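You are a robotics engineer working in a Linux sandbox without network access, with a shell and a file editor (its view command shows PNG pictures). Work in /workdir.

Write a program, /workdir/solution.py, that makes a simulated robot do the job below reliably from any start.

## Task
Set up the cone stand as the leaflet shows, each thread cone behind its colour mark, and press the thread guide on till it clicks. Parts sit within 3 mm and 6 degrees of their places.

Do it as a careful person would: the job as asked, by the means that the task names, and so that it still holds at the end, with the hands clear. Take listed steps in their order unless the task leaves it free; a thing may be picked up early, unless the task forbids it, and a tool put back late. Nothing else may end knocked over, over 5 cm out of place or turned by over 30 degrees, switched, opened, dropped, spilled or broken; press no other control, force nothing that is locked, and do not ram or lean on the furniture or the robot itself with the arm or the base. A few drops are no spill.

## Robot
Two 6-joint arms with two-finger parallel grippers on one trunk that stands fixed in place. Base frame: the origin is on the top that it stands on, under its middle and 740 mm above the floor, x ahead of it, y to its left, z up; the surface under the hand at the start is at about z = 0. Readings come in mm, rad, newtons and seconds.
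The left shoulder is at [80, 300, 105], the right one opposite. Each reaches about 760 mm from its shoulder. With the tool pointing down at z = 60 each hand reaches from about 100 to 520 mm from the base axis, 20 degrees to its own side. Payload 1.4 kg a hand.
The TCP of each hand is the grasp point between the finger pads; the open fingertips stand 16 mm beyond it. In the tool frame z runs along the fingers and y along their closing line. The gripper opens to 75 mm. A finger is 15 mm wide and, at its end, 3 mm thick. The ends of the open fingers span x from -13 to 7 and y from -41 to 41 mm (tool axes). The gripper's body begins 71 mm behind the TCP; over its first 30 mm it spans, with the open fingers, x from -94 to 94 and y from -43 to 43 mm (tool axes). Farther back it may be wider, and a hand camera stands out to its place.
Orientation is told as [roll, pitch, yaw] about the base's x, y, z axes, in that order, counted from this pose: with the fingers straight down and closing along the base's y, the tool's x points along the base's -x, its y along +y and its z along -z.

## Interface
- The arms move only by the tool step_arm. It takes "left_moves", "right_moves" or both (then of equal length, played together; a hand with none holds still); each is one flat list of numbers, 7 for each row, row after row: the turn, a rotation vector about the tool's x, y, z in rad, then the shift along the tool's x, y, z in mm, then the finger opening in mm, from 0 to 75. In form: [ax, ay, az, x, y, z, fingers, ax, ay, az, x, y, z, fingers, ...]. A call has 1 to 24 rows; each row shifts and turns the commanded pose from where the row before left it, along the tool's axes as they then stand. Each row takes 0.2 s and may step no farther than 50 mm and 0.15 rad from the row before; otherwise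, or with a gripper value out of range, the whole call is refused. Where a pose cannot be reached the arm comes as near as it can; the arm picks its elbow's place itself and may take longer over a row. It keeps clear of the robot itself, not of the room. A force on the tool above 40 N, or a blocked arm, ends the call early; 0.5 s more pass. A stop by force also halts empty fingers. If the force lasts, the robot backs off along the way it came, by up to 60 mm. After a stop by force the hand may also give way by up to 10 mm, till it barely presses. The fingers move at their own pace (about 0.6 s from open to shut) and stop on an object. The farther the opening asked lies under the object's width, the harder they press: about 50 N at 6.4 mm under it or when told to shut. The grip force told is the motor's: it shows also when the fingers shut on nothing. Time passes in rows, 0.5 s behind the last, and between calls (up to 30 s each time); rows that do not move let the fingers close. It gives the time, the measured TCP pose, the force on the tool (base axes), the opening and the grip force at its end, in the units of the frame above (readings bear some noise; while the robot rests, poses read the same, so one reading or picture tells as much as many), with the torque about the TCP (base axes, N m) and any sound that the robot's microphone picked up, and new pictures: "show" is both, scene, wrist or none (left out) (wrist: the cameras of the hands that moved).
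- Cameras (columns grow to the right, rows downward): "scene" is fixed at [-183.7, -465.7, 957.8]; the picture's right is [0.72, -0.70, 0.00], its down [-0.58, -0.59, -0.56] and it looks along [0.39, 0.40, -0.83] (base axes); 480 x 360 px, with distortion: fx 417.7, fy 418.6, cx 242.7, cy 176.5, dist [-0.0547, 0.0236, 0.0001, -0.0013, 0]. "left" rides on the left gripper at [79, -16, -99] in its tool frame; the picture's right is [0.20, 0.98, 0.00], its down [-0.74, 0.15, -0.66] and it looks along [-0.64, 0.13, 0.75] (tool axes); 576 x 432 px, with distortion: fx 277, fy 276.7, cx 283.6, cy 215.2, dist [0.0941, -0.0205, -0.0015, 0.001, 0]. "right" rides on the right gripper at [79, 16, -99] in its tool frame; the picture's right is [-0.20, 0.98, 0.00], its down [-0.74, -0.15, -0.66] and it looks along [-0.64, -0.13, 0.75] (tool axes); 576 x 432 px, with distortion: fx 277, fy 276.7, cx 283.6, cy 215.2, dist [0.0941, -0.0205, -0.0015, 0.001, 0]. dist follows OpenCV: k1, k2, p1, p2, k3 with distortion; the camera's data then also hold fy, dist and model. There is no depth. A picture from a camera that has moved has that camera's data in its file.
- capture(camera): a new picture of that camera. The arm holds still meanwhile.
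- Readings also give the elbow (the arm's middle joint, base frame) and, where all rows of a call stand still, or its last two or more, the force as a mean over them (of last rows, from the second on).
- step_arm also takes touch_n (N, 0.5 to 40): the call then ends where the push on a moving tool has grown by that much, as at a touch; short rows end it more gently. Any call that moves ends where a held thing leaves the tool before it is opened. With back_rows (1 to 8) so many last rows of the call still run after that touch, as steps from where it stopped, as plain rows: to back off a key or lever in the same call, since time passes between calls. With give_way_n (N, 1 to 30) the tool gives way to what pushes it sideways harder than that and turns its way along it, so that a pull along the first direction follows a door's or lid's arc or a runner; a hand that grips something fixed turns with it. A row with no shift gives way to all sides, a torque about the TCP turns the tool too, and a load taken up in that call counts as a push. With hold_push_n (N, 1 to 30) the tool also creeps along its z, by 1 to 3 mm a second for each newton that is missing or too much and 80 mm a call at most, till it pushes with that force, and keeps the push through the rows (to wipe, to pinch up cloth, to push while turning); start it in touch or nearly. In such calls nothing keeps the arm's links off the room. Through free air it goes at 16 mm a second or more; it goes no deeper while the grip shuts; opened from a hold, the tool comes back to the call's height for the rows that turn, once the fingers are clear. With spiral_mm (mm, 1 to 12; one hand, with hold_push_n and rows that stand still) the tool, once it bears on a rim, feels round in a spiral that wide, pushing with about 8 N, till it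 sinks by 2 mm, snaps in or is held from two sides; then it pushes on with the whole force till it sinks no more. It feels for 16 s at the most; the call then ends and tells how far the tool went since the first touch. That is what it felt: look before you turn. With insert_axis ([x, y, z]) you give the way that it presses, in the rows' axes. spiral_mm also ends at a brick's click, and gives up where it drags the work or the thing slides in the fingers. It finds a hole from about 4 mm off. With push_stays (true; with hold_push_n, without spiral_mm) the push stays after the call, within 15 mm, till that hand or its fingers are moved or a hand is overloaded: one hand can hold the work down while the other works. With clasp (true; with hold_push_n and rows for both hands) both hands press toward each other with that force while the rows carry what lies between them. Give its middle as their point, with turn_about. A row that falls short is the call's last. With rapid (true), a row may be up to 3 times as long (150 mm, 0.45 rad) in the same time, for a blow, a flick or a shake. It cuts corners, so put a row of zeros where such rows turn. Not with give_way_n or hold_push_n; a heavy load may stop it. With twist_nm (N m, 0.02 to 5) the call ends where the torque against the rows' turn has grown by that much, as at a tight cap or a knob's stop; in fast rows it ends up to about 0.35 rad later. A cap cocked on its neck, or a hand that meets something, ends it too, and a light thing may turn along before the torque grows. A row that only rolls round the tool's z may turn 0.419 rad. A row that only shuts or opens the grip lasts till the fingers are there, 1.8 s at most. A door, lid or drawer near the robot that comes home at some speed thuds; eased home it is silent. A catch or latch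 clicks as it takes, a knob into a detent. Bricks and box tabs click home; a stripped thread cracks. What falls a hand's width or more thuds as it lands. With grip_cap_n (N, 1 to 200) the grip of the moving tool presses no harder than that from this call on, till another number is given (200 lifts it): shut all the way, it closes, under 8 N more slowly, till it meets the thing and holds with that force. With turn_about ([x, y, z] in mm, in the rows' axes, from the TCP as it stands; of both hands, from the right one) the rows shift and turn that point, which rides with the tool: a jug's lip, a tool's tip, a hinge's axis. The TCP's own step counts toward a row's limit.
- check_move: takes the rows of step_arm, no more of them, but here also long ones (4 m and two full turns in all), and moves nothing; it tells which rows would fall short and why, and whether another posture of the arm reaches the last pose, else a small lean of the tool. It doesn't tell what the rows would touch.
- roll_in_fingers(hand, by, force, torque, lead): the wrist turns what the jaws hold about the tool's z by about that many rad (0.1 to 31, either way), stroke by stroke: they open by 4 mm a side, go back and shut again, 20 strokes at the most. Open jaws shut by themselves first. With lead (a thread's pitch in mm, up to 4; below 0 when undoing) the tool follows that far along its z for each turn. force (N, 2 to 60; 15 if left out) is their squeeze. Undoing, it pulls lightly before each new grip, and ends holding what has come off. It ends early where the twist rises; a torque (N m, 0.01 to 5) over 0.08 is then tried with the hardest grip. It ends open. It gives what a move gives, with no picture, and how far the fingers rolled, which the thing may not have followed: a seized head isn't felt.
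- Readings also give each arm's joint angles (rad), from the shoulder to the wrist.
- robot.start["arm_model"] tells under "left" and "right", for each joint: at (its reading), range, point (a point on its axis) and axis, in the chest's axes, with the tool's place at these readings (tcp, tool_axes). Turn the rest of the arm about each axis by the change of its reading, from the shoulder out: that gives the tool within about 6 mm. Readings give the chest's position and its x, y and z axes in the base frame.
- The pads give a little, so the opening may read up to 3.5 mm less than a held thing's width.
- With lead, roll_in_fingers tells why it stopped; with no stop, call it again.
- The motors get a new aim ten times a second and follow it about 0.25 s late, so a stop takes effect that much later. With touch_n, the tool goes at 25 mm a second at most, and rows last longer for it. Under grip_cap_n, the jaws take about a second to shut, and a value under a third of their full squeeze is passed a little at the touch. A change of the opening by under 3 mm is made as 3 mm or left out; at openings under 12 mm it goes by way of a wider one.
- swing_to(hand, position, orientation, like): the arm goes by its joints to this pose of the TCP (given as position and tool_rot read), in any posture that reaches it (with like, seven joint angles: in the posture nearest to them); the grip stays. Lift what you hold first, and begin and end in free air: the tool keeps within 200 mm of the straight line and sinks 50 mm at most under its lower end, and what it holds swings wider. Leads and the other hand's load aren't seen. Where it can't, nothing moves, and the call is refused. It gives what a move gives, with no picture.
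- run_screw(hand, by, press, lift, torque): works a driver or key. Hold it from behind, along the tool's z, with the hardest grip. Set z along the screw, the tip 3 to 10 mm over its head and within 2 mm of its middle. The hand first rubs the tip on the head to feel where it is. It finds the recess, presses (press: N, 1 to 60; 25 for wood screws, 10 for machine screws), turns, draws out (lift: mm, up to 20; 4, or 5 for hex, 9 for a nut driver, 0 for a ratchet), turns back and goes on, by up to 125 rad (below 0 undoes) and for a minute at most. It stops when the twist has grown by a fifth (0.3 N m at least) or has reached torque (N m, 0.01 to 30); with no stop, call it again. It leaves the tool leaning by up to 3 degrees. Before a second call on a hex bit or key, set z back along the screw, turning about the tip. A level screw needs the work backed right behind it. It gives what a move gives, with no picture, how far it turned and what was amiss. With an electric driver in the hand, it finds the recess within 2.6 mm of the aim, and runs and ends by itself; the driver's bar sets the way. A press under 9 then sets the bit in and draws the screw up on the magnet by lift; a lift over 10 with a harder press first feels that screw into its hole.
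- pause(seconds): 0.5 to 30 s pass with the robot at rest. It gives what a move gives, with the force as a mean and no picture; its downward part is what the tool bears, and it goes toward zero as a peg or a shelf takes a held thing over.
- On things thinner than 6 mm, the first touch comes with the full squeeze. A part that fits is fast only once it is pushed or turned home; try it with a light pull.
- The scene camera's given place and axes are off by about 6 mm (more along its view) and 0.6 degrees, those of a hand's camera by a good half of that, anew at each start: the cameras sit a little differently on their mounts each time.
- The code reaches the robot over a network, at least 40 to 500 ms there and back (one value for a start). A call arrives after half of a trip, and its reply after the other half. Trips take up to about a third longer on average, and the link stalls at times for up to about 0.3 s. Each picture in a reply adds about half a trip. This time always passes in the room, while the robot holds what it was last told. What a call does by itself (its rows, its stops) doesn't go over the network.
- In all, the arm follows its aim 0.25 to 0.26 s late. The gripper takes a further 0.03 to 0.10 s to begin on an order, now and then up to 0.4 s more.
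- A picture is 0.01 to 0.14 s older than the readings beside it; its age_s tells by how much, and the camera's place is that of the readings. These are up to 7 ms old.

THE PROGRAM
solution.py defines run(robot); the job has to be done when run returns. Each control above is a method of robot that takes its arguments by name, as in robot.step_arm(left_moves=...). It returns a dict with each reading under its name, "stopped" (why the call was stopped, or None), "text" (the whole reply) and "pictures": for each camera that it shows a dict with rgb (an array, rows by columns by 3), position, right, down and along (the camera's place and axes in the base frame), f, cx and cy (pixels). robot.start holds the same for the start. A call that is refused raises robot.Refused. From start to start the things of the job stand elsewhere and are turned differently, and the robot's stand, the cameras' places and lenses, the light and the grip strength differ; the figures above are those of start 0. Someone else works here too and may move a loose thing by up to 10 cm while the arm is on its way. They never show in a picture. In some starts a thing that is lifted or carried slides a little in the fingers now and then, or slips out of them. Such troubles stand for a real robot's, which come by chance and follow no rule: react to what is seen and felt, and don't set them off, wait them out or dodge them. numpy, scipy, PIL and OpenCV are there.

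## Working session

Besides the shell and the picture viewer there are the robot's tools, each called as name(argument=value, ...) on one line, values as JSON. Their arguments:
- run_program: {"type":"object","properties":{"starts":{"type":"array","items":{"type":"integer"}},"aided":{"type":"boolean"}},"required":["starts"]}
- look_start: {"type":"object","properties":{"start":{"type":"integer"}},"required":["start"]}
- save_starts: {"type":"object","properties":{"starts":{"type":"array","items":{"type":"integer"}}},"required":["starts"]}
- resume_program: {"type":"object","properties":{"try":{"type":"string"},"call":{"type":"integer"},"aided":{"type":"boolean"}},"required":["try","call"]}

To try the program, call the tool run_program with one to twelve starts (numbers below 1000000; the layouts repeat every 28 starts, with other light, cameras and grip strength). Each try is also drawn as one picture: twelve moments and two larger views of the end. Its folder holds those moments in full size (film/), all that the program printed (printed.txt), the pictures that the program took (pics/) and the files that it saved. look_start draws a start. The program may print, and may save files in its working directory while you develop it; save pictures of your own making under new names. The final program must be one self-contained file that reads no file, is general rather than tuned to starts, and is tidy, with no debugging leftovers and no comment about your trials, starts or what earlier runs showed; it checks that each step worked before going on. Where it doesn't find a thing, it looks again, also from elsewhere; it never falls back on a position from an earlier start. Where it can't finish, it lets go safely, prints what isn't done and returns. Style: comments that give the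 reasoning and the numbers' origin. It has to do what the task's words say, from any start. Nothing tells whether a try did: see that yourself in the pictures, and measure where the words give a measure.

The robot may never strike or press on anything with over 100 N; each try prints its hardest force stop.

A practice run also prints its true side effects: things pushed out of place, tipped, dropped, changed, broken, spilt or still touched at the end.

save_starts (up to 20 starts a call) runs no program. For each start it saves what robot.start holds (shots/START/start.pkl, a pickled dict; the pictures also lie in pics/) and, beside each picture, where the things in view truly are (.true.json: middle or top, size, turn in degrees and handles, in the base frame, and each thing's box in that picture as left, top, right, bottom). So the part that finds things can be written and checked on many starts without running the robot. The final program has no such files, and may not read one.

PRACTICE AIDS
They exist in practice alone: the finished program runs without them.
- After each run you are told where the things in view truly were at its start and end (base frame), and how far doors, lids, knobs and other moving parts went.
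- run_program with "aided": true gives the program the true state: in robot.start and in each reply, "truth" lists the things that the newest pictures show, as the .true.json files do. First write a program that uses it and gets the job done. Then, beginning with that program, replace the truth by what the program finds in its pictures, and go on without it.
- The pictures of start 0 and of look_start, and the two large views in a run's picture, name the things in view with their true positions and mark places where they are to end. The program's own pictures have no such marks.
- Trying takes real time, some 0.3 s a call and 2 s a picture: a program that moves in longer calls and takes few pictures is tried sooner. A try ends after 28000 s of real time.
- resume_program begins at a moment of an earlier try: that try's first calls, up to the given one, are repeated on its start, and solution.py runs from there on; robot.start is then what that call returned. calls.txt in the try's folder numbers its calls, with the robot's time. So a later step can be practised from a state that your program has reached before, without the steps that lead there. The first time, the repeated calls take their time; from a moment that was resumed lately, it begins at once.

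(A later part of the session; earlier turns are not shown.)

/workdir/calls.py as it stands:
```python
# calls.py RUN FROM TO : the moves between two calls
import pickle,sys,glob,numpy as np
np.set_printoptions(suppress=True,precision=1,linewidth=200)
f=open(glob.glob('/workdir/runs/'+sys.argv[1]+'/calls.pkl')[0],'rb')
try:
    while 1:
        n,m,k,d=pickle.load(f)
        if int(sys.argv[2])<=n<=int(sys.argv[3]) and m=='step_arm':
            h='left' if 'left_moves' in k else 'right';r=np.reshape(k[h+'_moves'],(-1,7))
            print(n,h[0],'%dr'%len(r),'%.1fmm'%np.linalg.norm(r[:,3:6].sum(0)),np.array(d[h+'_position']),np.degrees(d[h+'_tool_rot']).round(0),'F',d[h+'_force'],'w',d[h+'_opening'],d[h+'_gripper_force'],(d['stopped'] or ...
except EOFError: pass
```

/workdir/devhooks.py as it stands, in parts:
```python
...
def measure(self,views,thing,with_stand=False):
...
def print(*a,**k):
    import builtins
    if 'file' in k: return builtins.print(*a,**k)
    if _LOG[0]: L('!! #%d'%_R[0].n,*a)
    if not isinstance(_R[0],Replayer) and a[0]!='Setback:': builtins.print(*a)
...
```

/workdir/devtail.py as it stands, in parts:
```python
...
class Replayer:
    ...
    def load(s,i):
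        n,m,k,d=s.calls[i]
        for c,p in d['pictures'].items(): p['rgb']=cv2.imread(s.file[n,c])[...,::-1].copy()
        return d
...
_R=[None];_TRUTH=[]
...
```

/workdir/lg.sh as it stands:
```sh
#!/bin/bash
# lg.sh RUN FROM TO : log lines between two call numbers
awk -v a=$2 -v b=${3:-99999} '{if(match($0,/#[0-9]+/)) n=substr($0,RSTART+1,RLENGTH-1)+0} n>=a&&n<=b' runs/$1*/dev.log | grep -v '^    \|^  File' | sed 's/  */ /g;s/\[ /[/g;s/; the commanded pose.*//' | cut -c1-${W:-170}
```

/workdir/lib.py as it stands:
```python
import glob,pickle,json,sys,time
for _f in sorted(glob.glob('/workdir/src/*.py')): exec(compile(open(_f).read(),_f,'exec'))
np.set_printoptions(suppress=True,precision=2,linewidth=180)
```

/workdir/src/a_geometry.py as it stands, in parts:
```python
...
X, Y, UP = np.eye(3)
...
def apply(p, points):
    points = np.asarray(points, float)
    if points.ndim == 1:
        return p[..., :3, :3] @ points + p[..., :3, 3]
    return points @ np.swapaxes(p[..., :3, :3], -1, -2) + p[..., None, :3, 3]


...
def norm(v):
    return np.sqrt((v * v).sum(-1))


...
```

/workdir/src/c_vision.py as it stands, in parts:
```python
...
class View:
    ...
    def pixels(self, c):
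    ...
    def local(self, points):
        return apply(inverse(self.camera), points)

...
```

```bash
cd /workdir && awk '/DROP mast/{f=1} f' runs/026_start144/dev.log | sed 's/  */ /g;s/\[ /[/g' | cut -c1-330 | head -70
```

```text
DROP mast at [401. 59. 166.]
!! #177 Setback: drill
 watcher True 0.1s
 see #184 v2 base d[-1.6 -0.8 2.2] 0.4deg s0.97 n421 | mast d[5.7 1.7 0.3] 2.5deg s0.67 n74 rel [-5.8 41.2 68.5] [2. -7.4] 
 see #187 v2 base d[-0.7 -0.4 -0.3] 0.1deg s0.97 n392 | mast d[-0.6 -21.8 4.3] 9.3deg s0.50 n53 rel [26.7 0.1 68.5] [-10. -0.4] FAIL SLIPFIT
!! #187 Setback: the mast is not where it was
 watcher True 0.2s
 see #195 v2 base d[0.6 -1. -1.2] 0.3deg s0.92 n427 | mast d[6. -9.4 -11.2] 4.9deg s0.39 n37 rel [17.3 -3.5 61.7] [-6.5 -0.6] FAIL SLIPFIT
!! #195 Setback: the mast is not where it was
 watcher True 0.2s
 see #202 v2 base d[0.1 -0.8 -1.1] 0.2deg s0.93 n378 | mast d[3.3 -10.1 0.5] 4.4deg s0.47 n63 rel [17.6 -5.9 73.4] [-6.1 -0.6] SLIPFIT
 see #205 v2 base d[-0. 0.1 -1.4] 0.2deg s0.92 n411 | mast d[0.9 -0.4 -0. ] 0.7deg s0.42 n55 rel [8.7 3.1 73.9] [-2.4 -1. ] SLIPFIT
 see #208 v2 base d[-0.2 0.3 -0.8] 0.1deg s0.91 n409 | mast d[0.1 0.7 -0.1] 0.2deg s0.46 n60 rel [7.5 3.8 74.1] [-1.9 -1. ] SLIPFIT
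 appr #211 short 22.1 miss [7. -4.2 22.1] [-1.7 -2.6 1.7] F [-1.8, 3.9, -2.0]
 watcher True 0.4s
 see #215 v3 base d[0.1 -0.4 1. ] 0.3deg s0.93 n649 | mast d[-0.9 9.4 -0.5] 4.9deg s0.72 n134 rel [2.1 11.7 74.4] [2.7 -2.7] 
 appr #216 short 29.8 miss [2.6 -1.1 29.8] [-1.1 -2.5 1.6] F [1.8, -0.6, 5.6]
 #219 l 9r [265.9 -199.3 225.1] F [0.7, -0.5, -0.6] w 7.0 31.9 {'touch_n': 10.0} stopped in row 9 (left hand): the arm was blocked; the commanded pose is now the measured one
 sink #219 7.3 of 46.8 F [0.7, -0.5, -0.6]
 see #221 v2 base d[1. 0.3 -0.2] 0.3deg s0.96 n245 | mast d[3.4 49. -13. ] 22.9deg s0.86 n37 rel [52.6 15.1 68.4] [-2.7 -10.8] SLIPFIT
 NOT ENTERED
 see #223 v2 base d[0.3 -0. -0.1] 0.1deg s0.97 n246 | mast d[0.4 -0.4 0.1] 0.2deg s0.86 n38 rel [51.4 15.7 67.1] [-2.4 -10.8] 
!! #223 Setback: the mast is far off its line
 appr #230 short 33.5 miss [2.5 -5.2 33.5] [0.6 -3.2 0.2] F [1.2, -0.7, 3.3]
 set down #232 [401. -252. 136.]
 see #233 v1 mast d[-6.1 -3.1 1.3] 1.1deg s0.11 n7 at [379.7 -285.3 46.5] FAIL
!! #233 Setback: the mast is not where it was
 GONE mast [386. -282. 45.] mast [388.2 -282.8 50.2] y-55.4 l9.8 s0.31 n55
stock #250 5 views 9s missing []
 pad tray [335 171 3] l0; green cone [317 -542 60] l0; red cone [407 -507 60] l0; blue cone [279 -447 60] l1; base [276 -158 7] l0; pad [261 172 15] l0; pad [263 93 16] l0; pad [338 245 15] l1; holder [370 82 27] l1 s0.89; holder [429 259 29] l2 s0.88; holder [432 158 28] l2 s0.90; guide [395 -94 21] l7 s0.95; cone tray [345 -47
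 truth: cone stand base [279 -157 42] l0; flat mast [426 -267 4] l90; pad [278 -25 16] l0; holder [278 -25 41] l0; yellow cone [279 -25 73] l0; pad [268 170 19] l0; holder [375 80 29] l0; green cone [316 -543 61] l0; pad [268 94 19] l0; holder [438 257 29] l0; red cone [406 -509 61] l0; pad [345 246 19] l0; holder [438 156 29] l
 NO ROUTE ['green thread cone', 'red thread cone', 'blue thread cone']
!! #250 Setback: no mast is to be seen that can be brought to its place
stock #267 3 views 1s missing []
 pad tray [335 171 3] l0; green cone [317 -542 60] l0; red cone [407 -507 60] l0; blue cone [279 -447 60] l1; base [274 -158 7] l0; pad [261 172 15] l0; pad [263 93 16] l0; pad [338 245 15] l1; holder [370 82 27] l1 s0.89; holder [429 259 29] l2 s0.88; holder [432 158 28] l2 s0.90; guide [393 -92 21] l7 s0.95; cone tray [345 -47
 truth: cone stand base [279 -157 42] l0; flat mast [426 -267 4] l90; pad [278 -25 16] l0; holder [278 -25 41] l0; yellow cone [279 -25 73] l0; pad [268 170 19] l0; holder [375 80 29] l0; green cone [316 -543 61] l0; pad [268 94 19] l0; holder [438 257 29] l0; red cone [406 -509 61] l0; pad [345 246 19] l0; holder [438 156 29] l
 NO ROUTE ['green thread cone', 'red thread cone', 'blue thread cone']
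GIVEN UP mast
limit reached
real 984 s cpu 121 s calls 267
```

```bash
cd /workdir && W=170 ./lg.sh 026_start142 191 396 | grep -v "^ appr.*short 0.0\|watcher True"; echo; W=170 ./lg.sh 026_start147 218 380 | grep -v "^ appr.*short 0.0\|watcher True"; echo;  W=170 ./lg.sh 026_start151 225 300 | grep -v "^ appr.*short 0.0\|watcher True"
```

```text
!! #191 Setback: drill
stock #217 6 views 2s missing []
== #217 649s green thread cone [457. -250. 28.] -> [-54. 0. 20.] right cost 20.3 tilt 46 RELAY [140. -30. 31.] 2.7s
 see #221 v1 cone d[-2.2 -1.8 2.1] 1.6deg s0.76 n78 at [455.3 -251.7 29.8] 
 appr #227 short 4.1 miss [-0.5 1.1 5.5] [-0.3 0.2 0. ] F [2.7, -0.3, -1.0]
!! #227 Setback: the fingers met something before the green thread cone
stock #250 5 views 1s missing []
== #250 750s green thread cone [456. -253. 28.] -> [-54. 0. 20.] right cost 21.2 tilt 46 RELAY [140. -30. 31.] 2.0s
 see #254 v1 cone d[-1.1 1.1 1.8] 0.6deg s0.73 n75 at [455.3 -251.6 30. ] 
 appr #260 short 2.3 miss [1.1 0.5 4.5] [-0.6 0.2 0.2] F [-4.4, -2.0, 6.8]
 grip #261 48.0 22.7
 grip #262 48.0 22.1
 see #264 v1 cone d[2.5 2.5 -0.7] 2.5deg s0.62 n55 at [449.9 -252.6 49.9] 
 #266 r 12r [207.8 73.3 220.4] F [-0.8, 3.2, 6.0] w 48.0 21.4 stopped in row 12 (right hand): the arm was blocked (hand on something outside)
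!! #266 Setback: the right arm stopped in row 12 (right hand): the arm was blocked (hand on something outside)
 see #269 v1 cone d[-1.7 -4.9 2.5] 11.4deg s0.78 n64 at [218.2 86.4 245.7] SLIPFIT
 sink #276 5.2 of 18.2 F [3.2, 1.3, 0.1]
 set down #278 [174. -215. 38.]
 see #279 v1 cone d[-1.9 -2. -1.1] 2.4deg s0.96 n98 at [164.5 -260.7 30.2] 
== #279 824s green thread cone [165. -261. 30.] -> [-54. 0. 20.] left cost 5.7 tilt 48 RELAY [144. 94. 79.] 0.5s
 see #285 v1 cone d[0.4 1.5 -2.5] 0.6deg s0.98 n92 at [164.9 -259.2 27.7] 
 grip #290 44.5 21.9
 grip #291 44.5 22.0
 see #293 v1 cone d[1. -0.6 0.5] 0.9deg s0.96 n95 at [164. -255.1 54.7] 
 #294 l 24r [178.7 -155. 102.3] F [-0.8, 2.1, -1.5] w 21.1 0.0 stopped in row 4 (left hand): the held thing left the tool
!! #294 Setback: the left arm stopped in row 4 (left hand): the held thing left the tool
 GONE thread guide [418. -132. 11.] thread guide [415.6 -139.6 17.5] y84.5 l13.1 s0.31 n84
stock #313 5 views 4s missing []
== #313 916s green thread cone [163. -257. 29.] -> [-54. 0. 20.] left cost 7.2 tilt 37 RELAY [103. 152. 58.] 0.7s
 see #320 v1 cone d[-1.3 2. -0.5] 0.4deg s0.97 n113 at [161.8 -254.8 28.6] 
 grip #326 48.0 21.5
 grip #327 48.0 22.2
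 see #329 v1 cone d[0.3 -0.4 -0.2] 0.3deg s0.89 n111 at [161.3 -251.2 57.6] 
 way left none 1.1s
!! #329 Setback: no clear way for the left hand
 see #333 v1 cone d[-0. -0.1 0. ] 0.1deg s0.92 n115 at [161.5 -251.2 66.6] 
 sink #340 5.0 of 17.5 F [-0.2, 0.0, 1.0]
 set down #342 [142. 156. 58.]
 see #343 v1 cone d[2.1 1.6 -1.1] 1.6deg s0.98 n113 at [141.6 147.2 3.6] 
== #343 990s green thread cone [142. 147. 4.] -> [-54. 0. 20.] right cost 0.0 tilt 18 0.1s
 see #350 v1 cone d[0.2 1.3 -1.9] 0.7deg s0.93 n98 at [141.8 148.4 1.8] 
 grip #356 44.5 21.3
 grip #357 44.5 21.5
 see #359 v1 cone d[0. -0.3 -0.5] 0.1deg s0.72 n87 at [141.1 145.3 36.4] 
 see #366 v2 base d[-0.5 -0.6 1.5] 0.4deg s0.95 n246 | cone d[-0. -0. -0.1] 0.2deg s0.81 n143 rel [-58. 0.5 105.1] [-0.1 0.2] 
 see #370 v2 base d[-0.7 0.8 0.2] 0.1deg s0.95 n244 | cone d[-0. -0. 0.1] 0.1deg s0.83 n145 rel [-53. -0.5 96.9] [-0.1 -0. ] 
 sink #373 16.2 of 16.7 F [0.9, -0.1, -0.2]
 see #375 v2 base d[0.1 -0. -0.3] 0.1deg s0.96 n244 | cone d[0. -0. 0.1] 0.1deg s0.80 n142 rel [-54.9 -1. 71. ] [0.1 0.1] 
 sink #376 51.5 of 54.0 F [1.0, 0.2, 0.2]
 see #380 v2 base d[0.9 0.1 -0.6] 0.3deg s0.99 n326 | cone d[-0.1 0.4 -1. ] 0.3deg s0.93 n179 rel [-54.3 -1.1 19.9] [-0. -0.2] 
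== #380 1069s mast [413. 82. 8.] -> [0. 0. 12.] left cost 1.1 tilt 39 0.1s
 see #386 v1 mast d[-1.8 0.8 -3.1] 0.5deg s0.79 n77 at [411.6 82.9 5.1] 
 grip #391 7.0 48.4
 grip #392 7.0 48.4
DROP mast at [335. -76. 273.]
 #395 l 3r [336.1 -65. 317.3] F [1.0, -0.7, 1.4] w 23.0 0.1 heard: thud

!! #218 Setback: drill
stock #232 4 views 1s missing []
== #232 652s green thread cone [395. -443. 30.] -> [-54. 0. 20.] right cost 9.4 tilt 24 RELAY [110. -61. 31.] 1.8s
 see #235 v1 cone d[-0.1 3.4 -1.2] 0.7deg s0.90 n44 at [394.6 -439.8 28.6] 
 grip #240 47.1 21.8
 grip #241 47.1 21.2
 see #243 v1 cone d[0.5 1. -0.9] 1.6deg s0.86 n37 at [392.1 -437.5 62.4] 
 #245 r 20r [119.7 -48.6 78.4] F [1.4, 1.4, -0.2] w 7.9 0.1 stopped in row 19 (right hand): the held thing left the tool
!! #245 Setback: the right arm stopped in row 19 (right hand): the held thing left the tool
stock #269 5 views 2s missing []
== #269 763s green thread cone [215. -141. 28.] -> [-54. 0. 20.] left cost 6.5 tilt 48 RELAY [116. 63. 79.] 0.7s
 see #275 v1 cone d[-2.1 0.3 -0.3] 1.8deg s0.99 n90 at [213.1 -140.4 28. ] 
 grip #280 44.9 21.5
 grip #281 44.9 21.1
 see #283 v1 cone d[-1.7 0.1 0.7] 2.1deg s0.90 n75 at [210.7 -135.1 56.2] 
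 sink #290 9.5 of 17.9 F [3.3, 0.2, 6.1]
 set down #292 [116. 62. 78.]
 see #293 v1 cone d[2.5 1.4 1.1] 3.2deg s1.00 n103 at [104.8 54.4 2.2] 
== #293 821s green thread cone [105. 54. 2.] -> [-54. 0. 20.] right cost 0.1 tilt 18 0.1s
 see #300 v1 cone d[1.4 -1.5 -1. ] 0.6deg s0.91 n92 at [106.2 52.8 1.1] 
 grip #305 44.7 21.4
 grip #306 44.7 21.5
 #307 r 8r [101.6 64.5 130.1] F [0.6, 2.7, 1.2] w 29.3 0.7 stopped in row 8 (right hand): the held thing left the tool
!! #307 Setback: the right arm stopped in row 8 (right hand): the held thing left the tool
stock #331 5 views 1s missing []
== #331 929s green thread cone [102. 39. 0.] -> [-54. 0. 20.] right cost 0.1 tilt 18 0.1s
 see #334 v1 cone d[-0.6 -1.3 0.8] 0.2deg s0.92 n95 at [101.2 37.4 1. ] 
 grip #339 44.4 21.1
 grip #340 44.4 21.3
 see #342 v1 cone d[-0.7 -1.9 0.1] 0.4deg s0.77 n86 at [100.1 34.4 36.4] 
 see #348 v2 base d[-0.4 -2.1 1.7] 0.3deg s0.94 n219 | cone d[0.1 -0.1 0. ] 0.1deg s0.81 n124 rel [-55.7 -2.2 107.8] [0.7 -0.1] 
 see #352 v2 base d[-0.3 0.4 0.1] 0.1deg s0.95 n225 | cone d[-0.1 0. -0.1] 0.1deg s0.82 n125 rel [-53.2 0.6 95.7] [-0.2 0.1] 
 sink #356 15.4 of 16.5 F [1.5, 0.1, -0.6]
 see #358 v2 base d[-0.1 0.1 -0.3] 0.1deg s0.96 n218 | cone d[0.1 0. 0. ] 0.1deg s0.76 n115 rel [-54.1 -0.7 71.5] [-0. -0.4] 
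 sink #359 53.0 of 54.5 F [-0.5, -0.8, 1.8]
 see #363 v2 base d[0.6 0.5 -1.4] 0.1deg s0.96 n258 | cone d[0.6 1.1 -1.6] 0.3deg s0.86 n146 rel [-54.6 -0.1 19.7] [0.1 -0.2] 
== #363 981s mast [401. 42. 10.] -> [0. 0. 12.] right cost 0.8 tilt 40 0.1s
 see #369 v1 mast d[-0.3 1.5 -2.1] 0.4deg s0.80 n78 at [401. 43.3 7.4] 
 grip #375 13.4 35.2
 grip #376 13.4 34.9
DROP mast at [350. -73. 243.]
 #379 r 3r [345.6 -65.9 288.2] F [0.2, 0.0, -0.6] w 29.5 0.1 heard: thud

 grip #226 32.3 29.4
 grip #227 32.3 28.5
 see #229 v1 holder d[0.3 0.9 0.4] 0.8deg s0.80 n37 at [340. 164.3 38.2] 
 see #235 v2 base d[0. 0.3 0.1] 0.2deg s0.90 n333 | holder d[-0. -0.7 -3.4] 1.8deg s0.67 n40 rel [-130.6 -1.5 108.1] [-2.3 0.4] 
 see #239 v2 base d[-0.5 -0.2 -0.6] 0.1deg s0.89 n325 | holder d[0.1 0.2 1.2] 1.1deg s0.77 n43 rel [-132.7 -0.3 97.7] [-0.2 1.1] 
 sink #242 17.5 of 18.2 F [1.0, -4.9, 1.1]
 see #244 v2 base d[-0. 0.2 0.2] 0.1deg s0.86 n308 | holder d[1.4 1.9 0.3] 3.0deg s0.75 n32 rel [-132.7 0.3 70.4] [2.3 -1.8] SLIPFIT
 sink #245 49.9 of 53.4 F [0.0, -0.1, 0.0]
== #248 710s yellow thread cone [360. -437. 8.] -> [-132. 0. 20.] right cost 0.0 tilt 18 0.2s
 see #255 v1 cone d[0.4 -0.6 0.7] 0.5deg s0.99 n103 at [360.4 -437.7 9. ] 
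 grip #260 44.5 22.2
 grip #261 44.5 22.2
 see #263 v1 cone d[-0.6 -0. 0.3] 0.4deg s0.72 n82 at [356.7 -437.1 35.1] 
 #264 r 24r [375.3 -388.2 143.8] F [-0.6, -0.3, -0.6] w 9.3 0.1 stopped in row 6 (right hand): the held thing left the tool
!! #264 Setback: the right arm stopped in row 6 (right hand): the held thing left the tool
stock #286 5 views 2s missing []
== #286 817s red thread cone [352. -532. 8.] -> [54. 0. 20.] right cost 0.0 tilt 18 0.6s
 see #289 v1 cone d[-1.3 -1.6 0.6] 0.6deg s1.00 n102 at [350.4 -533.6 8.8] 
 grip #294 44.8 21.4
 grip #295 44.8 22.0
 see #297 v1 cone d[-0.6 0.1 -0. ] 0.3deg s0.73 n82 at [349.4 -531.3 37.2] 
```

```bash
cd /workdir && python3 - <<'E'
import glob,re
tot={}
for d in sorted(glob.glob('runs/0*_start*')):
    try: t=open(d+'/dev.log').read().split('\n')
    except: continue
    last=None;n=0;ev=[]
    for l in t:
        m=re.match(r'== #\d+ \d+s ([a-z ]+?) \[',l)
        if m: last=m.group(1).split()[-1];n+=1;tot[last]=tot.get(last,0)+1
        if l.startswith('!!') and ('left the tool' in l or 'slid in' in l): ev.append((last,l.split()[1],re.findall(r'row \d+',l)))
        if 'SLIPFIT' in l and 'FAIL' not in l: ev.append(('slip',last))
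    if n>3: print(d[5:],n,ev)
print(tot)
E
```

```text
019_start3 6 []
020_start3 8 []
023_start0 18 [('pad', '#100', ['row 2']), ('guide', '#582', ['row 21'])]
023_start1 16 [('pad', '#182', ['row 2'])]
023_start2 14 []
023_start5 17 [('cone', '#351', ['row 5']), ('mast', '#562', ['row 12'])]
023_start6 18 [('pad', '#71', ['row 1']), ('pad', '#218', ['row 1'])]
023_start9 21 []
024_start0 15 []
024_start10 14 []
024_start11 16 [('slip', 'guide')]
024_start12 9 []
024_start13 12 [('cone', '#437', ['row 11'])]
024_start15 14 []
024_start22 15 [('slip', 'holder'), ('slip', 'holder'), ('slip', 'holder'), ('slip', 'holder')]
024_start4 19 [('slip', 'holder'), ('slip', 'holder'), ('slip', 'cone'), ('guide', '#623', ['row 7']), ('slip', 'guide')]
024_start5 15 [('slip', 'pad'), ('slip', 'holder')]
024_start6 19 [('pad', '#147', ['row 1'])]
024_start7 14 [('slip', 'holder')]
024_start9 15 [('slip', 'holder'), ('slip', 'holder'), ('slip', 'holder'), ('slip', 'holder'), ('slip', 'holder'), ('slip', 'cone')]
025_start120 14 [('pad', '#114', ['row 2']), ('slip', 'holder'), ('slip', 'guide')]
025_start126 14 [('slip', 'holder')]
025_start128 17 [('cone', '#432', ['row 12'])]
025_start129 15 [('slip', 'holder')]
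025_start130 13 []
025_start131 15 [('slip', 'pad'), ('slip', 'pad'), ('slip', 'holder')]
025_start132 14 []
025_start133 16 [('pad', '#152', ['row 3']), ('pad', '#154', ['row 1'])]
025_start135 15 []
025_start136 14 [('slip', 'pad')]
025_start138 15 [('pad', '#115', ['row 3']), ('pad', '#120', ['row 21']), ('slip', 'holder'), ('slip', 'holder'), ('slip', 'cone')]
025_start139 14 []
026_start140 10 []
026_start142 17 [('slip', 'cone'), ('cone', '#294', ['row 4'])]
026_start143 8 [('mast', '#306', ['row 12'])]
026_start144 4 [('slip', 'mast'), ('slip', 'mast'), ('slip', 'mast'), ('slip', 'mast')]
026_start146 16 [('slip', 'cone'), ('cone', '#307', [])]
026_start147 11 [('cone', '#245', ['row 19']), ('cone', '#307', ['row 8'])]
026_start149 8 []
026_start150 7 [('slip', 'holder'), ('slip', 'holder')]
026_start151 11 [('slip', 'holder'), ('cone', '#264', ['row 6'])]
026_start153 11 []
{'pad': 158, 'holder': 158, 'cone': 154, 'mast': 55, 'guide': 61}
```

```bash
cd /workdir && awk '/DROP cone/{f=1} f' runs/026_start140/dev.log | grep -v "^  appr.*short 0.0\|watcher True\|^  see\|^  grip\|^  sink" | sed 's/  */ /g;s/\[ /[/g' | cut -c1-700 | head -30; ls runs/026_start140/snap runs/026_start140; cat ml.py
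```

```text
DROP cone at [321. -187. 152.]
 #390 r 3r [323.8 -186. 181.9] F [0.6, -0.3, 0.6] w 60.8 0.1 heard: thud
!! #392 Setback: drill
 GONE thread guide [279. -15. 8.] thread guide [276.9 -14.2 8.9] y79.2 l2.5 s0.27 n55
stock #413 5 views 10s missing []
 pad tray [232 270 3] l0; green cone [222 -465 61] l0; red cone [311 -432 60] l0; blue cone [187 -374 58] l1; base [174 -71 7] l0; pad [159 195 17] l0; pad [235 349 16] l1; mast [309 195 107] l0; holder [359 349 27] l18 s0.86; cone tray [250 -402 3] l0 s0.94; guide rest [305 7 2] l0 s0.91; leaflet [421 18 53] l0 s0.82; holder [245 -32 16] l95 s0.62; yellow cone [312 -90 26] l95 s0.92; guide [276 -14 22] l1 s0.81
 truth: cone stand base [183 -70 42] l0; flat mast [318 193 106] l0; pad [186 62 16] l0; holder [253 -33 16] l95; yellow cone [321 -90 24] l94; pad [182 -124 16] l0; holder [182 -124 41] l0; green cone [225 -463 61] l0; pad [166 195 19] l0; holder [369 348 26] l20; red cone [315 -430 61] l0; pad [244 346 19] l0; holder [185 62 41] l0; blue cone [192 -373 61] l0; guide [285 -15 22] l0; guide rest [313 5 14] l0
 NO ROUTE ['cone holder']
== #413 1120s red thread cone [311. -432. 9.] -> [54. 0. 20.] right cost 0.0 tilt 18 1.6s
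 NO ROUTE ['cone holder']
GIVEN UP yellow thread cone
 NO ROUTE ['cone holder']
== #443 1184s mast [310. 195. 9.] -> [0. 0. 12.] right cost 1.3 tilt 50 0.1s
 NO ROUTE ['cone holder']
== #478 1256s thread guide [277. -14. 8.] -> [0. 0. 190.] right cost 4.5 tilt 1 RELAY [463. -343. 32.] 0.6s
DROP guide at [376. -121. 234.]
 #494 r 3r [393.4 -118.1 264. ] F [0.4, 0.1, 0.7] w 19.8 0.1 heard: thud, thud
!! #496 Setback: drill
stock #521 6 views 5s missing []
 pad tray [232 270 3] l0; green cone [222 -465 61] l0; blue cone [187 -374 58] l1; base [175 -70 7] l0; pad [159 195 17] l0; pad [235 349 16] l1; holder [359 349 27] l18 s0.86; cone tray [249 -400 3] l0 s0.94; guide rest [305 7 2] l0 s0.91; leaflet [423 18 53] l0 s0.82; holder [246 -33 13] l94 s0.62; yellow cone [304 -86 24] l96 s0.92; guide [376 -54 9] l90 s0.90
 truth: cone stand base [183 -70 42] l0; flat mast [183 -70 110] l0; pad [186 62 16] l0; holder [252 -33 16] l95; yellow cone [311 -85 23] l94; pad [182 -124 16] l0; holder [182 -124 41] l0; green cone [225 -463 61] l0; pad [166 195 19] l0; holder [369 348 26] l20; red cone [182 -124 73] l0; pad [244 346 19] l0; holder [185 62 41] l0; blue cone [192 -373 61] l0; guide [381 -56 10] l90; guide rest [311 7 14] l0; cone stand leaflet [498 9 133] l0
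 NO ROUTE ['cone holder']
GIVEN UP thread guide
limit reached
real 1722 s cpu 169 s calls 521
runs/026_start140:
calls.pkl
calls.txt
cfg.json
dev.log
film
film.png
meas
ov
pics
printed.txt
snap
solution.py

runs/026_start140/snap:
122.pkl
161.pkl
301.pkl
341.pkl
374.pkl
413.pkl
443.pkl
478.pkl
521.pkl
59.pkl
88.pkl
# loads saved measure calls
exec(open("/workdir/lib.py").read())
exec(open('/workdir/devtail.py').read())
_LOG[0]=sys.stdout;_CFG.update(nodump=1,dir='/workdir/v/ov')
_RP={}
def load(f):
    run=f.split('/meas')[0]
    if run not in _RP: _RP[run]=Replayer(run)
    R=_R[0]=_RP[run];d=pickle.load(open(f,'rb'));R.n=d['n'];job=restore(R,f);views=[]
    for x in d['views']:
        v=View.__new__(View);v.__dict__.update(x);v.free=cv2.imdecode(x['free'],0);v.arm=job.arms[x['side']=='right']
        v.rgb=cv2.GaussianBlur(cv2.imread(R.file[x['n'],x['side']])[...,::-1].astype(np.float32),(0,0),.6);views.append(v)
    return job,views,[job.scene.things[k] for k in d['asked']]
def cases(pattern,test):
    for f in sorted(glob.glob('/workdir/runs/%s*/meas/*.pkl'%pattern)):
        d=pickle.load(open(f,'rb'))
        if test([d['things'][k][0] for k in d['asked']],d): yield f
def tag(f): return f.split('start')[1].replace('/meas/',':')[:-4]
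```

```bash
cd /workdir && W=170 ./lg.sh 026_start142 534 700 | grep -v "^ appr.*short 0.0\|watcher True"; grep -n "heard" runs/026_start142/dev.log | cut -c1-150
```

```text
 see #534 v1 guide d[6.8 0. -7.4] 5.8deg s0.36 n35 at [112.5 32.9 -5.5] FAIL
!! #534 Setback: the thread guide is not where it was
 GONE thread guide [106. 33. 2.] thread guide [112.3 33.7 1.9] y58.9 l19.6 s0.23 n79
stock #559 6 views 5s missing []
== #559 1532s thread guide [120. 24. 3.] -> [0. 0. 190.] right cost 0.5 tilt 34 0.1s
 see #563 v1 guide d[1. 0.3 -0.6] 1.6deg s0.94 n81 at [121.2 24.6 2.3] 
 grip #568 3.9 58.2
 grip #569 3.9 57.7
 see #571 v1 guide d[-1. 0.3 -0. ] 2.4deg s0.91 n67 at [119.8 22.2 36.4] 
 see #577 v2 base d[0.4 -1.3 0.2] 0.2deg s0.92 n223 | guide d[0.1 -0.1 -0.2] 0.8deg s0.78 n95 rel [0.8 -1.7 233.1] [-0.4 -0.2] 
 see #582 v2 base d[0.3 -0.5 0.2] 0.2deg s0.94 n234 | guide d[-0. -0. 0.1] 0.3deg s0.70 n89 rel [0.4 -0.2 220.9] [-0.4 -0.4] 
 sink #586 15.7 of 16.4 F [-1.0, 0.2, -2.7]
 see #588 v2 base d[0.1 -0.1 -0.5] 0.4deg s0.92 n213 | guide d[-0.2 0.4 0.3] 2.0deg s0.83 n102 rel [0.6 -0. 195.4] [1.6 0.5] 
 sink #589 5.2 of 8.4 F [0.4, 0.5, 3.6]
 see #593 v2 base d[-0.1 -0. -0.4] 0.4deg s0.94 n205 | guide d[0.1 1.1 1.5] 2.8deg s0.83 n123 rel [-0.1 -0.7 191.9] [0.4 2.5] 
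 see #598 v1 guide d[-0.9 0.4 2.7] 1.8deg s0.62 n116 at [281.8 -183. 192.1] 
 sink #605 7.4 of 16.0 F [-1.6, -1.0, 7.4]
 press #618 
!! #619 Setback: the thread guide did not click
stock #632 4 views 1s missing []
 see #635 v1 guide d[-1.4 0.3 1.1] 4.1deg s0.70 n82 at [281.7 -183. 191.7] 
 sink #642 7.3 of 16.0 F [-1.3, -0.9, 9.8]
 press #655 
!! #656 Setback: the thread guide did not click
stock #668 4 views 1s missing []
 see #671 v1 guide d[0.4 -0.5 1.2] 0.4deg s0.76 n80 at [283.4 -183.1 191.6] 
 sink #678 5.9 of 16.0 F [0.3, -0.4, 6.8]
 press #691 
!! #692 Setback: the thread guide did not click
53:  #189 r 3r [ 350.  -192.1  248.5] F [-0.4, -0.4, -1.9] w 59.3 0.1   heard: thud
124:  #395 l 3r [336.1 -65.  317.3] F [1.0, -0.7, 1.4] w 23.0 0.1   heard: thud
223:  #732 r 7r [ 291.7 -187.2  325.6] F [-0.6, 1.1, -2.0] w 0.0 44.4   heard: thud
```

```bash
cd /workdir && grep "truth:" runs/026_start142/dev.log | tail -8 | grep -o "guide \[[^;]*;" ; python3 ovm.py 3 1 026_start142:563 026_start142:577:1 026_start142:593:1 026_start142:598 026_start142:635 026_start142:593:0; python3 calls.py 026_start142 598 620 | cut -c1-150; cat runs/026_start142/printed.txt | tail -5
```

```text
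guide [ 145 -127   10] l90;
guide [ 183 -182   10] l90;
guide [130  27  14] l0;
guide [ 294 -179  203] l0;
guide [ 294 -179  203] l0;
guide [ 294 -179  203] l0;
guide [ 368 -197   19] l1;
guide [ 293 -180  203] l0;
599 r 3r 0.0mm [ 290.4 -178.2  295.3] [  1. -37.  14.] F [-0.4, 0.6, 0.0] w 0.0 0.1  
600 r 8r 26.0mm [ 290.6 -178.6  270.1] [  1. -37.  14.] F [-0.8, 1.0, 0.2] w 0.0 0.0  
601 r 4r 13.4mm [ 290.5 -177.   256. ] [  1. -37.  14.] F [2.3, 0.7, 2.4] w 0.0 0.0  
602 r 3r 6.4mm [ 291.  -177.1  250.1] [  1. -37.  14.] F [1.6, 0.2, 2.4] w 0.0 0.0  
603 r 2r 3.0mm [ 290.1 -177.9  247.2] [  1. -37.  14.] F [0.4, -0.6, 1.2] w 0.0 0.1  
604 r 4r 15.9mm [ 293.1 -175.4  241.2] [  1. -40.  14.] F [0.4, -0.2, 4.5] w 0.0 0.0  
605 r 3r 9.4mm [ 295.5 -175.   240.7] [  2. -42.  13.] F [-1.6, -1.0, 7.4] w 0.0 0.1  
606 r 3r 13.8mm [ 294.4 -174.8  240. ] [  3. -42.  13.] F [-2.1, -1.0, 10.1] w 0.0 0.2  
607 r 3r 13.5mm [ 294.7 -174.3  237.9] [  3. -41.  13.] F [-1.3, 0.0, 13.4] w 0.0 0.0  
608 r 3r 13.3mm [ 294.1 -174.8  236.1] [  3. -41.  13.] F [-2.5, -0.4, 12.3] w 0.0 0.0  
609 r 3r 13.1mm [ 293.  -174.   235.3] [  3. -41.  13.] F [-1.7, -0.4, 17.3] w 0.0 0.0  
610 r 3r 12.8mm [ 291.8 -174.4  232.9] [  2. -40.  13.] F [-1.5, -1.2, 18.2] w 0.0 0.1  
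611 r 3r 12.6mm [ 291.2 -174.3  231.9] [  2. -40.  13.] F [-1.2, -0.3, 20.4] w 0.0 0.0  
612 r 3r 12.4mm [ 291.6 -174.5  231.3] [  2. -40.  13.] F [-3.5, -1.3, 22.9] w 0.0 0.2  
613 r 3r 12.2mm [ 290.9 -174.1  231. ] [  2. -40.  13.] F [-1.1, -1.6, 26.9] w 0.0 0.0  
614 r 3r 12.0mm [ 290.7 -174.6  230.5] [  2. -40.  14.] F [-0.9, -1.1, 31.5] w 0.0 0.1  
615 r 3r 11.8mm [ 290.3 -175.9  229.6] [  2. -40.  14.] F [-1.3, -0.4, 32.7] w 0.0 0.1  
616 r 3r 11.6mm [ 289.8 -175.7  229.2] [  2. -40.  14.] F [-0.5, 0.0, 35.8] w 0.0 0.1  
617 r 24r 98.4mm [ 293.9 -173.5  236.3] [  2. -41.  13.] F [-0.7, -1.1, 14.0] w 0.0 0.1  
618 r 9r 40.6mm [ 296.6 -173.6  240.9] [  3. -42.  12.] F [-3.6, -1.8, 4.4] w 0.0 0.0  
619 r 5r 54.6mm [ 294.  -174.5  275. ] [  1. -38.  14.] F [-1.2, -1.4, -3.2] w 0.0 0.0  
620 l 3r 0.0mm [193.2 449.5 230.8] [  1. -34.  51.] F [-0.4, 0.5, 0.7] w 19.9 0.0  
```

View /workdir/v/a.png

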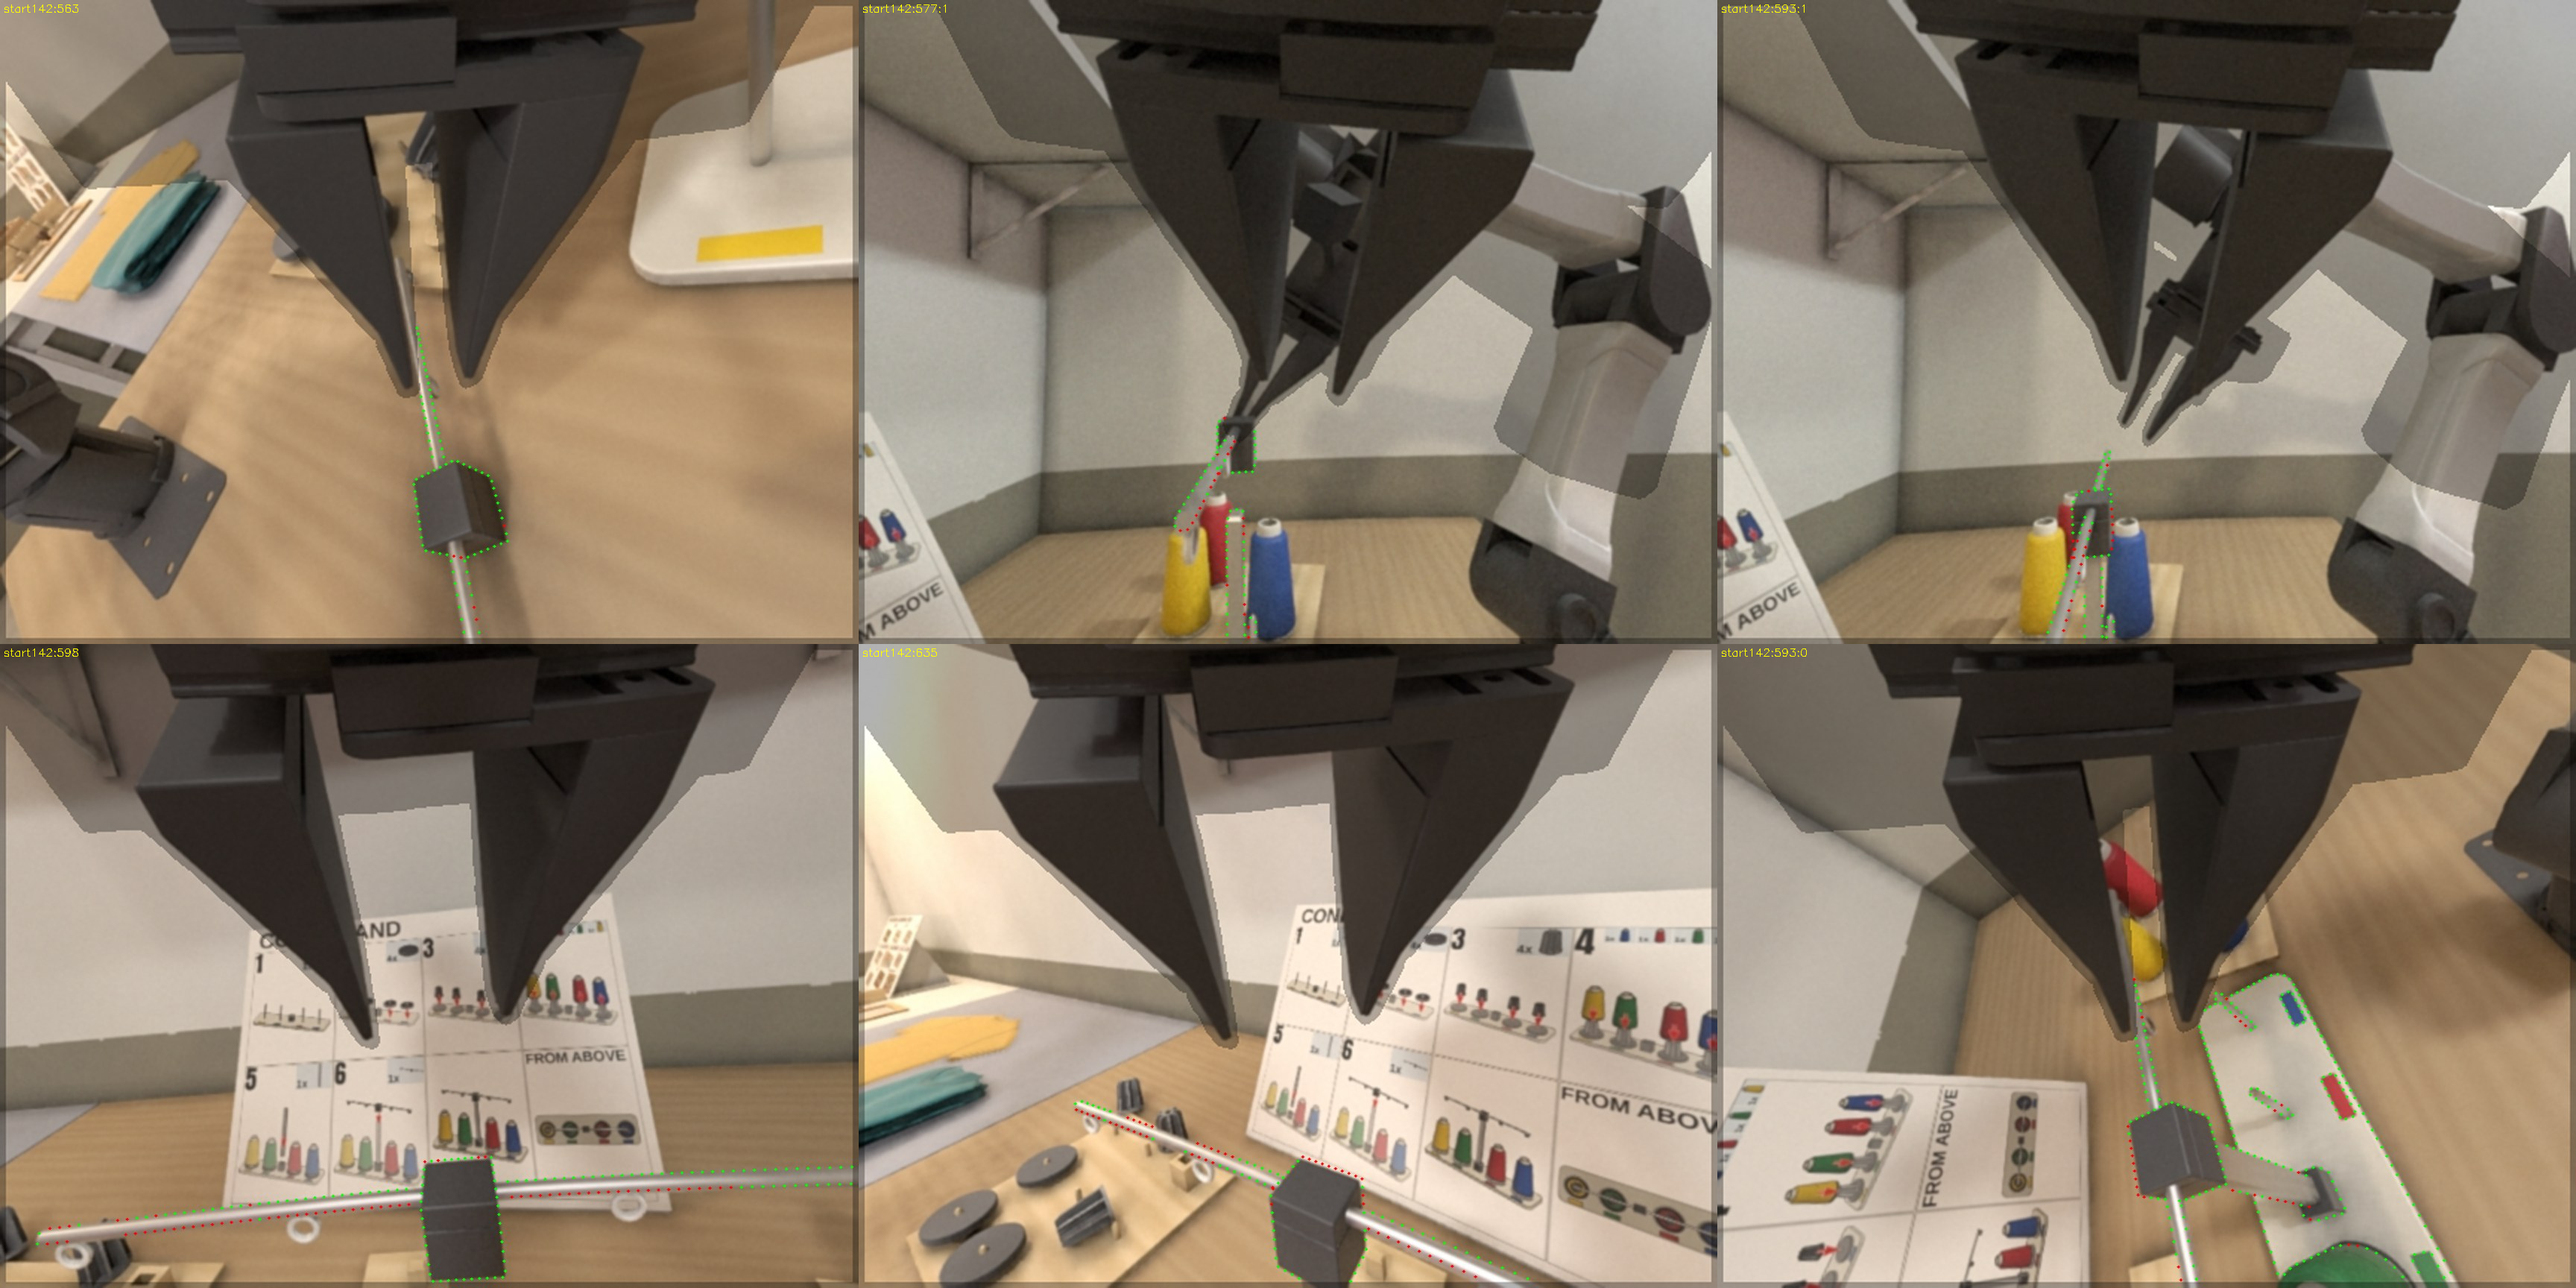

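```bash
cd /workdir && grep "truth:" runs/026_start142/dev.log | grep -o "flat mast \[[^;]*;" | uniq -c; W=170 ./lg.sh 026_start142 395 497 | grep -v "^ appr.*short 0.0\|watcher True"; python3 - <<'E'
import pickle,glob
c=pickle.load(open('runs/026_start142/calls.pkl','rb'))
print(type(c),len(c))
E
sed -n 1,60p devtail.py | cut -c1-200
```

```text
      1 flat mast [421  87 106] l0;
      3 flat mast [420  87 106] l0;
      1 flat mast [420  88 106] l0;
      1 flat mast [432  -9   4] l90;
      2 flat mast [ 294 -179  110] l180;
      2 flat mast [ 294 -180  110] l180;
      1 flat mast [ 294 -179  110] l180;
      1 flat mast [ 294 -180  110] l180;
      1 flat mast [ 294 -179  110] l180;
 #395 l 3r [336.1 -65. 317.3] F [1.0, -0.7, 1.4] w 23.0 0.1 heard: thud
!! #397 Setback: drill
stock #415 5 views 10s missing []
== #415 1164s mast [356. -86. 9.] -> [0. 0. 12.] right cost 9.5 tilt 17 RELAY [170. -237. 18.] 3.0s
 see #418 v1 mast d[0.8 1.9 -3.5] 1.0deg s0.98 n87 at [356.6 -84. 5.5] 
 appr #428 short 1.5 miss [-1.4 -0.5 1.1] [-0.1 0.6 -0.2] F [-5.4, -1.5, 6.9]
 grip #429 13.3 35.0
 grip #430 13.3 35.3
 sink #438 8.9 of 18.1 F [1.3, -0.3, 0.0]
 set down #440 [170. -228. 18.]
 see #441 v1 mast d[-0.7 0. -1.9] 0.3deg s1.00 n85 at [167.2 -338.7 3.2] 
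== #441 1231s mast [167. -339. 3.] -> [0. 0. 12.] right cost 3.6 tilt 37 0.5s
 see #445 v1 mast d[-0.4 4.5 0.8] 0.0deg s0.98 n59 at [166.8 -334.2 4. ] 
 appr #452 short 3.4 miss [-0.8 -0.4 3.9] [0.3 0.1 0.1] F [0.5, 0.2, -0.4]
 grip #453 13.3 35.6
 grip #454 13.3 35.7
 see #461 v2 base d[-0.9 -0.8 -1.6] 0.3deg s0.91 n283 | mast d[-2.6 -0.2 -0.4] 0.5deg s0.92 n98 rel [0.4 -7.4 66.7] [0.4 1.4] 
 see #468 v3 base d[0.1 0.8 1. ] 0.1deg s0.89 n557 | mast d[-0.5 -0.4 -0. ] 0.2deg s0.76 n132 rel [1. -2. 51.9] [-0.5 -0.1] 
 sink #472 19.1 of 17.4 F [0.9, -0.2, 1.9]
 see #474 v2 base d[-0. 0.5 0.3] 0.1deg s0.89 n279 | mast d[0.4 0.2 0. ] 0.2deg s0.83 n85 rel [0.6 0.4 24.5] [0.1 0.3] 
 sink #475 14.2 of 15.5 F [-0.3, 0.1, -0.6]
 see #479 v2 base d[0.4 -0. 1.5] 0.1deg s0.88 n281 | mast d[0.6 0.3 0.1] 0.9deg s0.75 n89 rel [-0.3 0.2 10.6] [0.5 -0.9] 
== #479 1311s thread guide [123. -127. 13.] -> [0. 0. 190.] right cost 2.7 tilt 21 0.1s
 see #484 v1 guide d[-1.9 -1.5 -0.6] 3.0deg s0.74 n63 at [121. -128.6 12.1] 
 grip #489 3.9 58.4
 grip #490 3.9 58.1
 see #492 v1 guide d[-0.2 -0.2 -0.4] 1.2deg s0.94 n81 at [119.6 -128.9 47.1] 
DROP guide at [273. -187. 255.]
!! #497 Setback: drill
<class 'tuple'> 4

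# ======== development harness (never part of the final file)
import pickle as _pk, time as _tm, os as _os, json as _js, traceback as _tb
np.set_printoptions(suppress=True,precision=1,linewidth=250)
_LOG=[None]
def L(*a):
    print(*a,file=_LOG[0],flush=True)
class Recorder:
    def __init__(s,robot,n=0):
        s.t0=_tm.time();s.r=robot;s.start=robot.start;s.Refused=robot.Refused;s.n=n;s.f=open('calls.pkl','wb');s.truth={};s.keep(None,{},robot.start)
    def keep(s,m,k,r):
        d=dict(r);d['pictures']={c:{a:b for a,b in p.items() if a!='rgb'} for c,p in (r.get('pictures') or {}).items()}
        _pk.dump((s.n,m,k,d),s.f);s.f.flush()
    def __getattr__(s,m):
        def call(**k):
            if _tm.time()-s.t0>_CFG.get('secs',3000): raise Enough
            r=getattr(s.r,m)(**k);s.n+=1;s.keep(m,k,r);_note(s.n,m,k,r);return r
        return call
class Replayer:
    class Refused(Exception): pass
    def __init__(s,run):
        s.run=run;s.calls=[];f=open(run+'/calls.pkl','rb')
        try:
            while 1: s.calls.append(_pk.load(f))
        except EOFError: pass
        import glob as _g
        fs=sorted(_g.glob(run+'/pics/*.png'),key=lambda f:int(f.split('/')[-1].split('_')[0]));s.file={}
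        for c in ('scene','left','right'):
            for n,f in zip([n for n,m,k,d in s.calls if c in d['pictures']],[f for f in fs if f.endswith(c+'.png')]): s.file[n,c]=f
        s.i=0;s.n=s.calls[0][0];s.start=s.load(0)
    def load(s,i):
        n,m,k,d=s.calls[i]
        for c,p in d['pictures'].items(): p['rgb']=cv2.imread(s.file[n,c])[...,::-1].copy()
        return d
    def __getattr__(s,m):
        def call(**k):
            s.i+=1
            if s.i>=len(s.calls) or s.calls[s.i][1]!=m or set(k)!=set(s.calls[s.i][2]) or k.get('camera')!=s.calls[s.i][2].get('camera'): raise SystemExit('replay diverges at %d'%s.i)
            s.n=s.calls[s.i][0];r=s.load(s.i);_note(s.n,m,k,r);return r
        return call
_R=[None];_TRUTH=[]
def _note(n,m,k,r):
    _TRUTH[:]=r.get('truth') or _TRUTH
    if m=='capture': return
    h='left' if 'left_moves' in k or k.get('hand')=='left' else 'right'
    o={a:b for a,b in k.items() if 'moves' not in a};rows=np.reshape(k.get(h+'_moves',[0]*7),(-1,7))
    extra=[l for l in r['text'].split('\n') if any(w in l.lower() for w in('sound','click','thud','short','slid','heard'))]
    if _CFG.get('calls') or (r['stopped'] and 'as was asked' not in r['stopped'] and 'grip_cap_n' not in o) or extra: L('  #%d %s %dr'%(n,h[0],len(rows)),np.round(r[h+'_position'],1),'F',r[h+'_force']
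_CFG={}
def overlay(views,things,others,name):
    ims=[]
    for v in views[:3]:
        im=cv2.resize((255*(v.rgb/255)**.8*(.7+.3*v.free[...,None])).astype(np.uint8),None,fx=2,fy=2,interpolation=cv2.INTER_CUBIC)
        ts=things if v is views[0] else _fit([v],[Thing(t.kind,t.place,VIEW_DOUBT) for t in things],others,(4,2))
        for t in ts:
            e=Edges(v,t.kind.outlines,t.place,t.kind.screens(v,t.place,[(o.kind,o.place) for o in [*ts,*others] if o is not t]));off,seen=e.measure(2)
            for p,ok in zip(e.pixels,seen&(abs(off)<.9)): cv2.circle(im,tuple(np.round(((p+.5)*2-.5)*8).astype(int)),11,(0,255,0) if ok else (255,0,0),-1,cv2.LINE_AA,3)
        ims.append(im[::-1,::-1])
    cv2.imwrite(name,np.hstack(ims)[...,::-1],[cv2.IMWRITE_JPEG_QUALITY,88])
def brief(t): return '%s %s y%.1f l%.1f s%.2f n%d'%(t.kind.name,where(t.place).round(1),yaw_of(t.place)/DEG,lean_of(t.place)/DEG,t.support,t.count)
```

```bash
cd /workdir && cat > /tmp/ends.py <<'E'
exec(open('/workdir/ml.py').read())
ims=[]
for run,n in [('026_start142',386),('026_start142',418),('026_start142',441),('026_start142',445),('026_start146',528),('026_start146',561),('026_start146',594),('026_start146',629),('026_start146',664),('026_start147',369)]:
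    job,views,ts=load('/workdir/runs/%s/meas/%03d.pkl'%(run,n));v=views[0]
    t=job.eyes.measure(views,ts[-1])
    R=_R[0];raw=cv2.imread(R.file[v.n,v.side])
    row=[]
    for z in (12,184):
        p=v.pixels(v.local(apply(t.place,z*UP)));d=norm(v.local(apply(t.place,z*UP)))
        r=int(277*22/d)
        M=np.array([[1,0,0],[0,1,0]],float);s=150/r
        M=np.array([[s,0,150-s*p[0]],[0,s,150-s*p[1]]])
        im=cv2.warpAffine(raw,M,(300,300),flags=cv2.INTER_CUBIC)[::-1,::-1].copy()
        cv2.putText(im,'%s:%d z%d d%d'%(run[-3:],n,z,d),(3,14),0,.5,(0,255,255));row.append(im)
    ims.append(np.vstack(row))
cv2.imwrite('/workdir/v/a.png',np.vstack([np.hstack(ims[:5]),np.hstack(ims[5:])]))
E
OMP_NUM_THREADS=1 python3 /tmp/ends.py | tail -3
```

```text
  see #629 v1 mast d[2.7 3.3 4. ] 1.2deg s0.97 n76 at [348.2  93.9   8.2] 
  see #664 v1 mast d[ 2.3 -5.7 -6. ] 2.0deg s0.94 n66 at [348.   87.1  -2.4] 
  see #369 v1 mast d[-0.3  1.5 -2.1] 0.4deg s0.80 n78 at [401.   43.3   7.4] 
```

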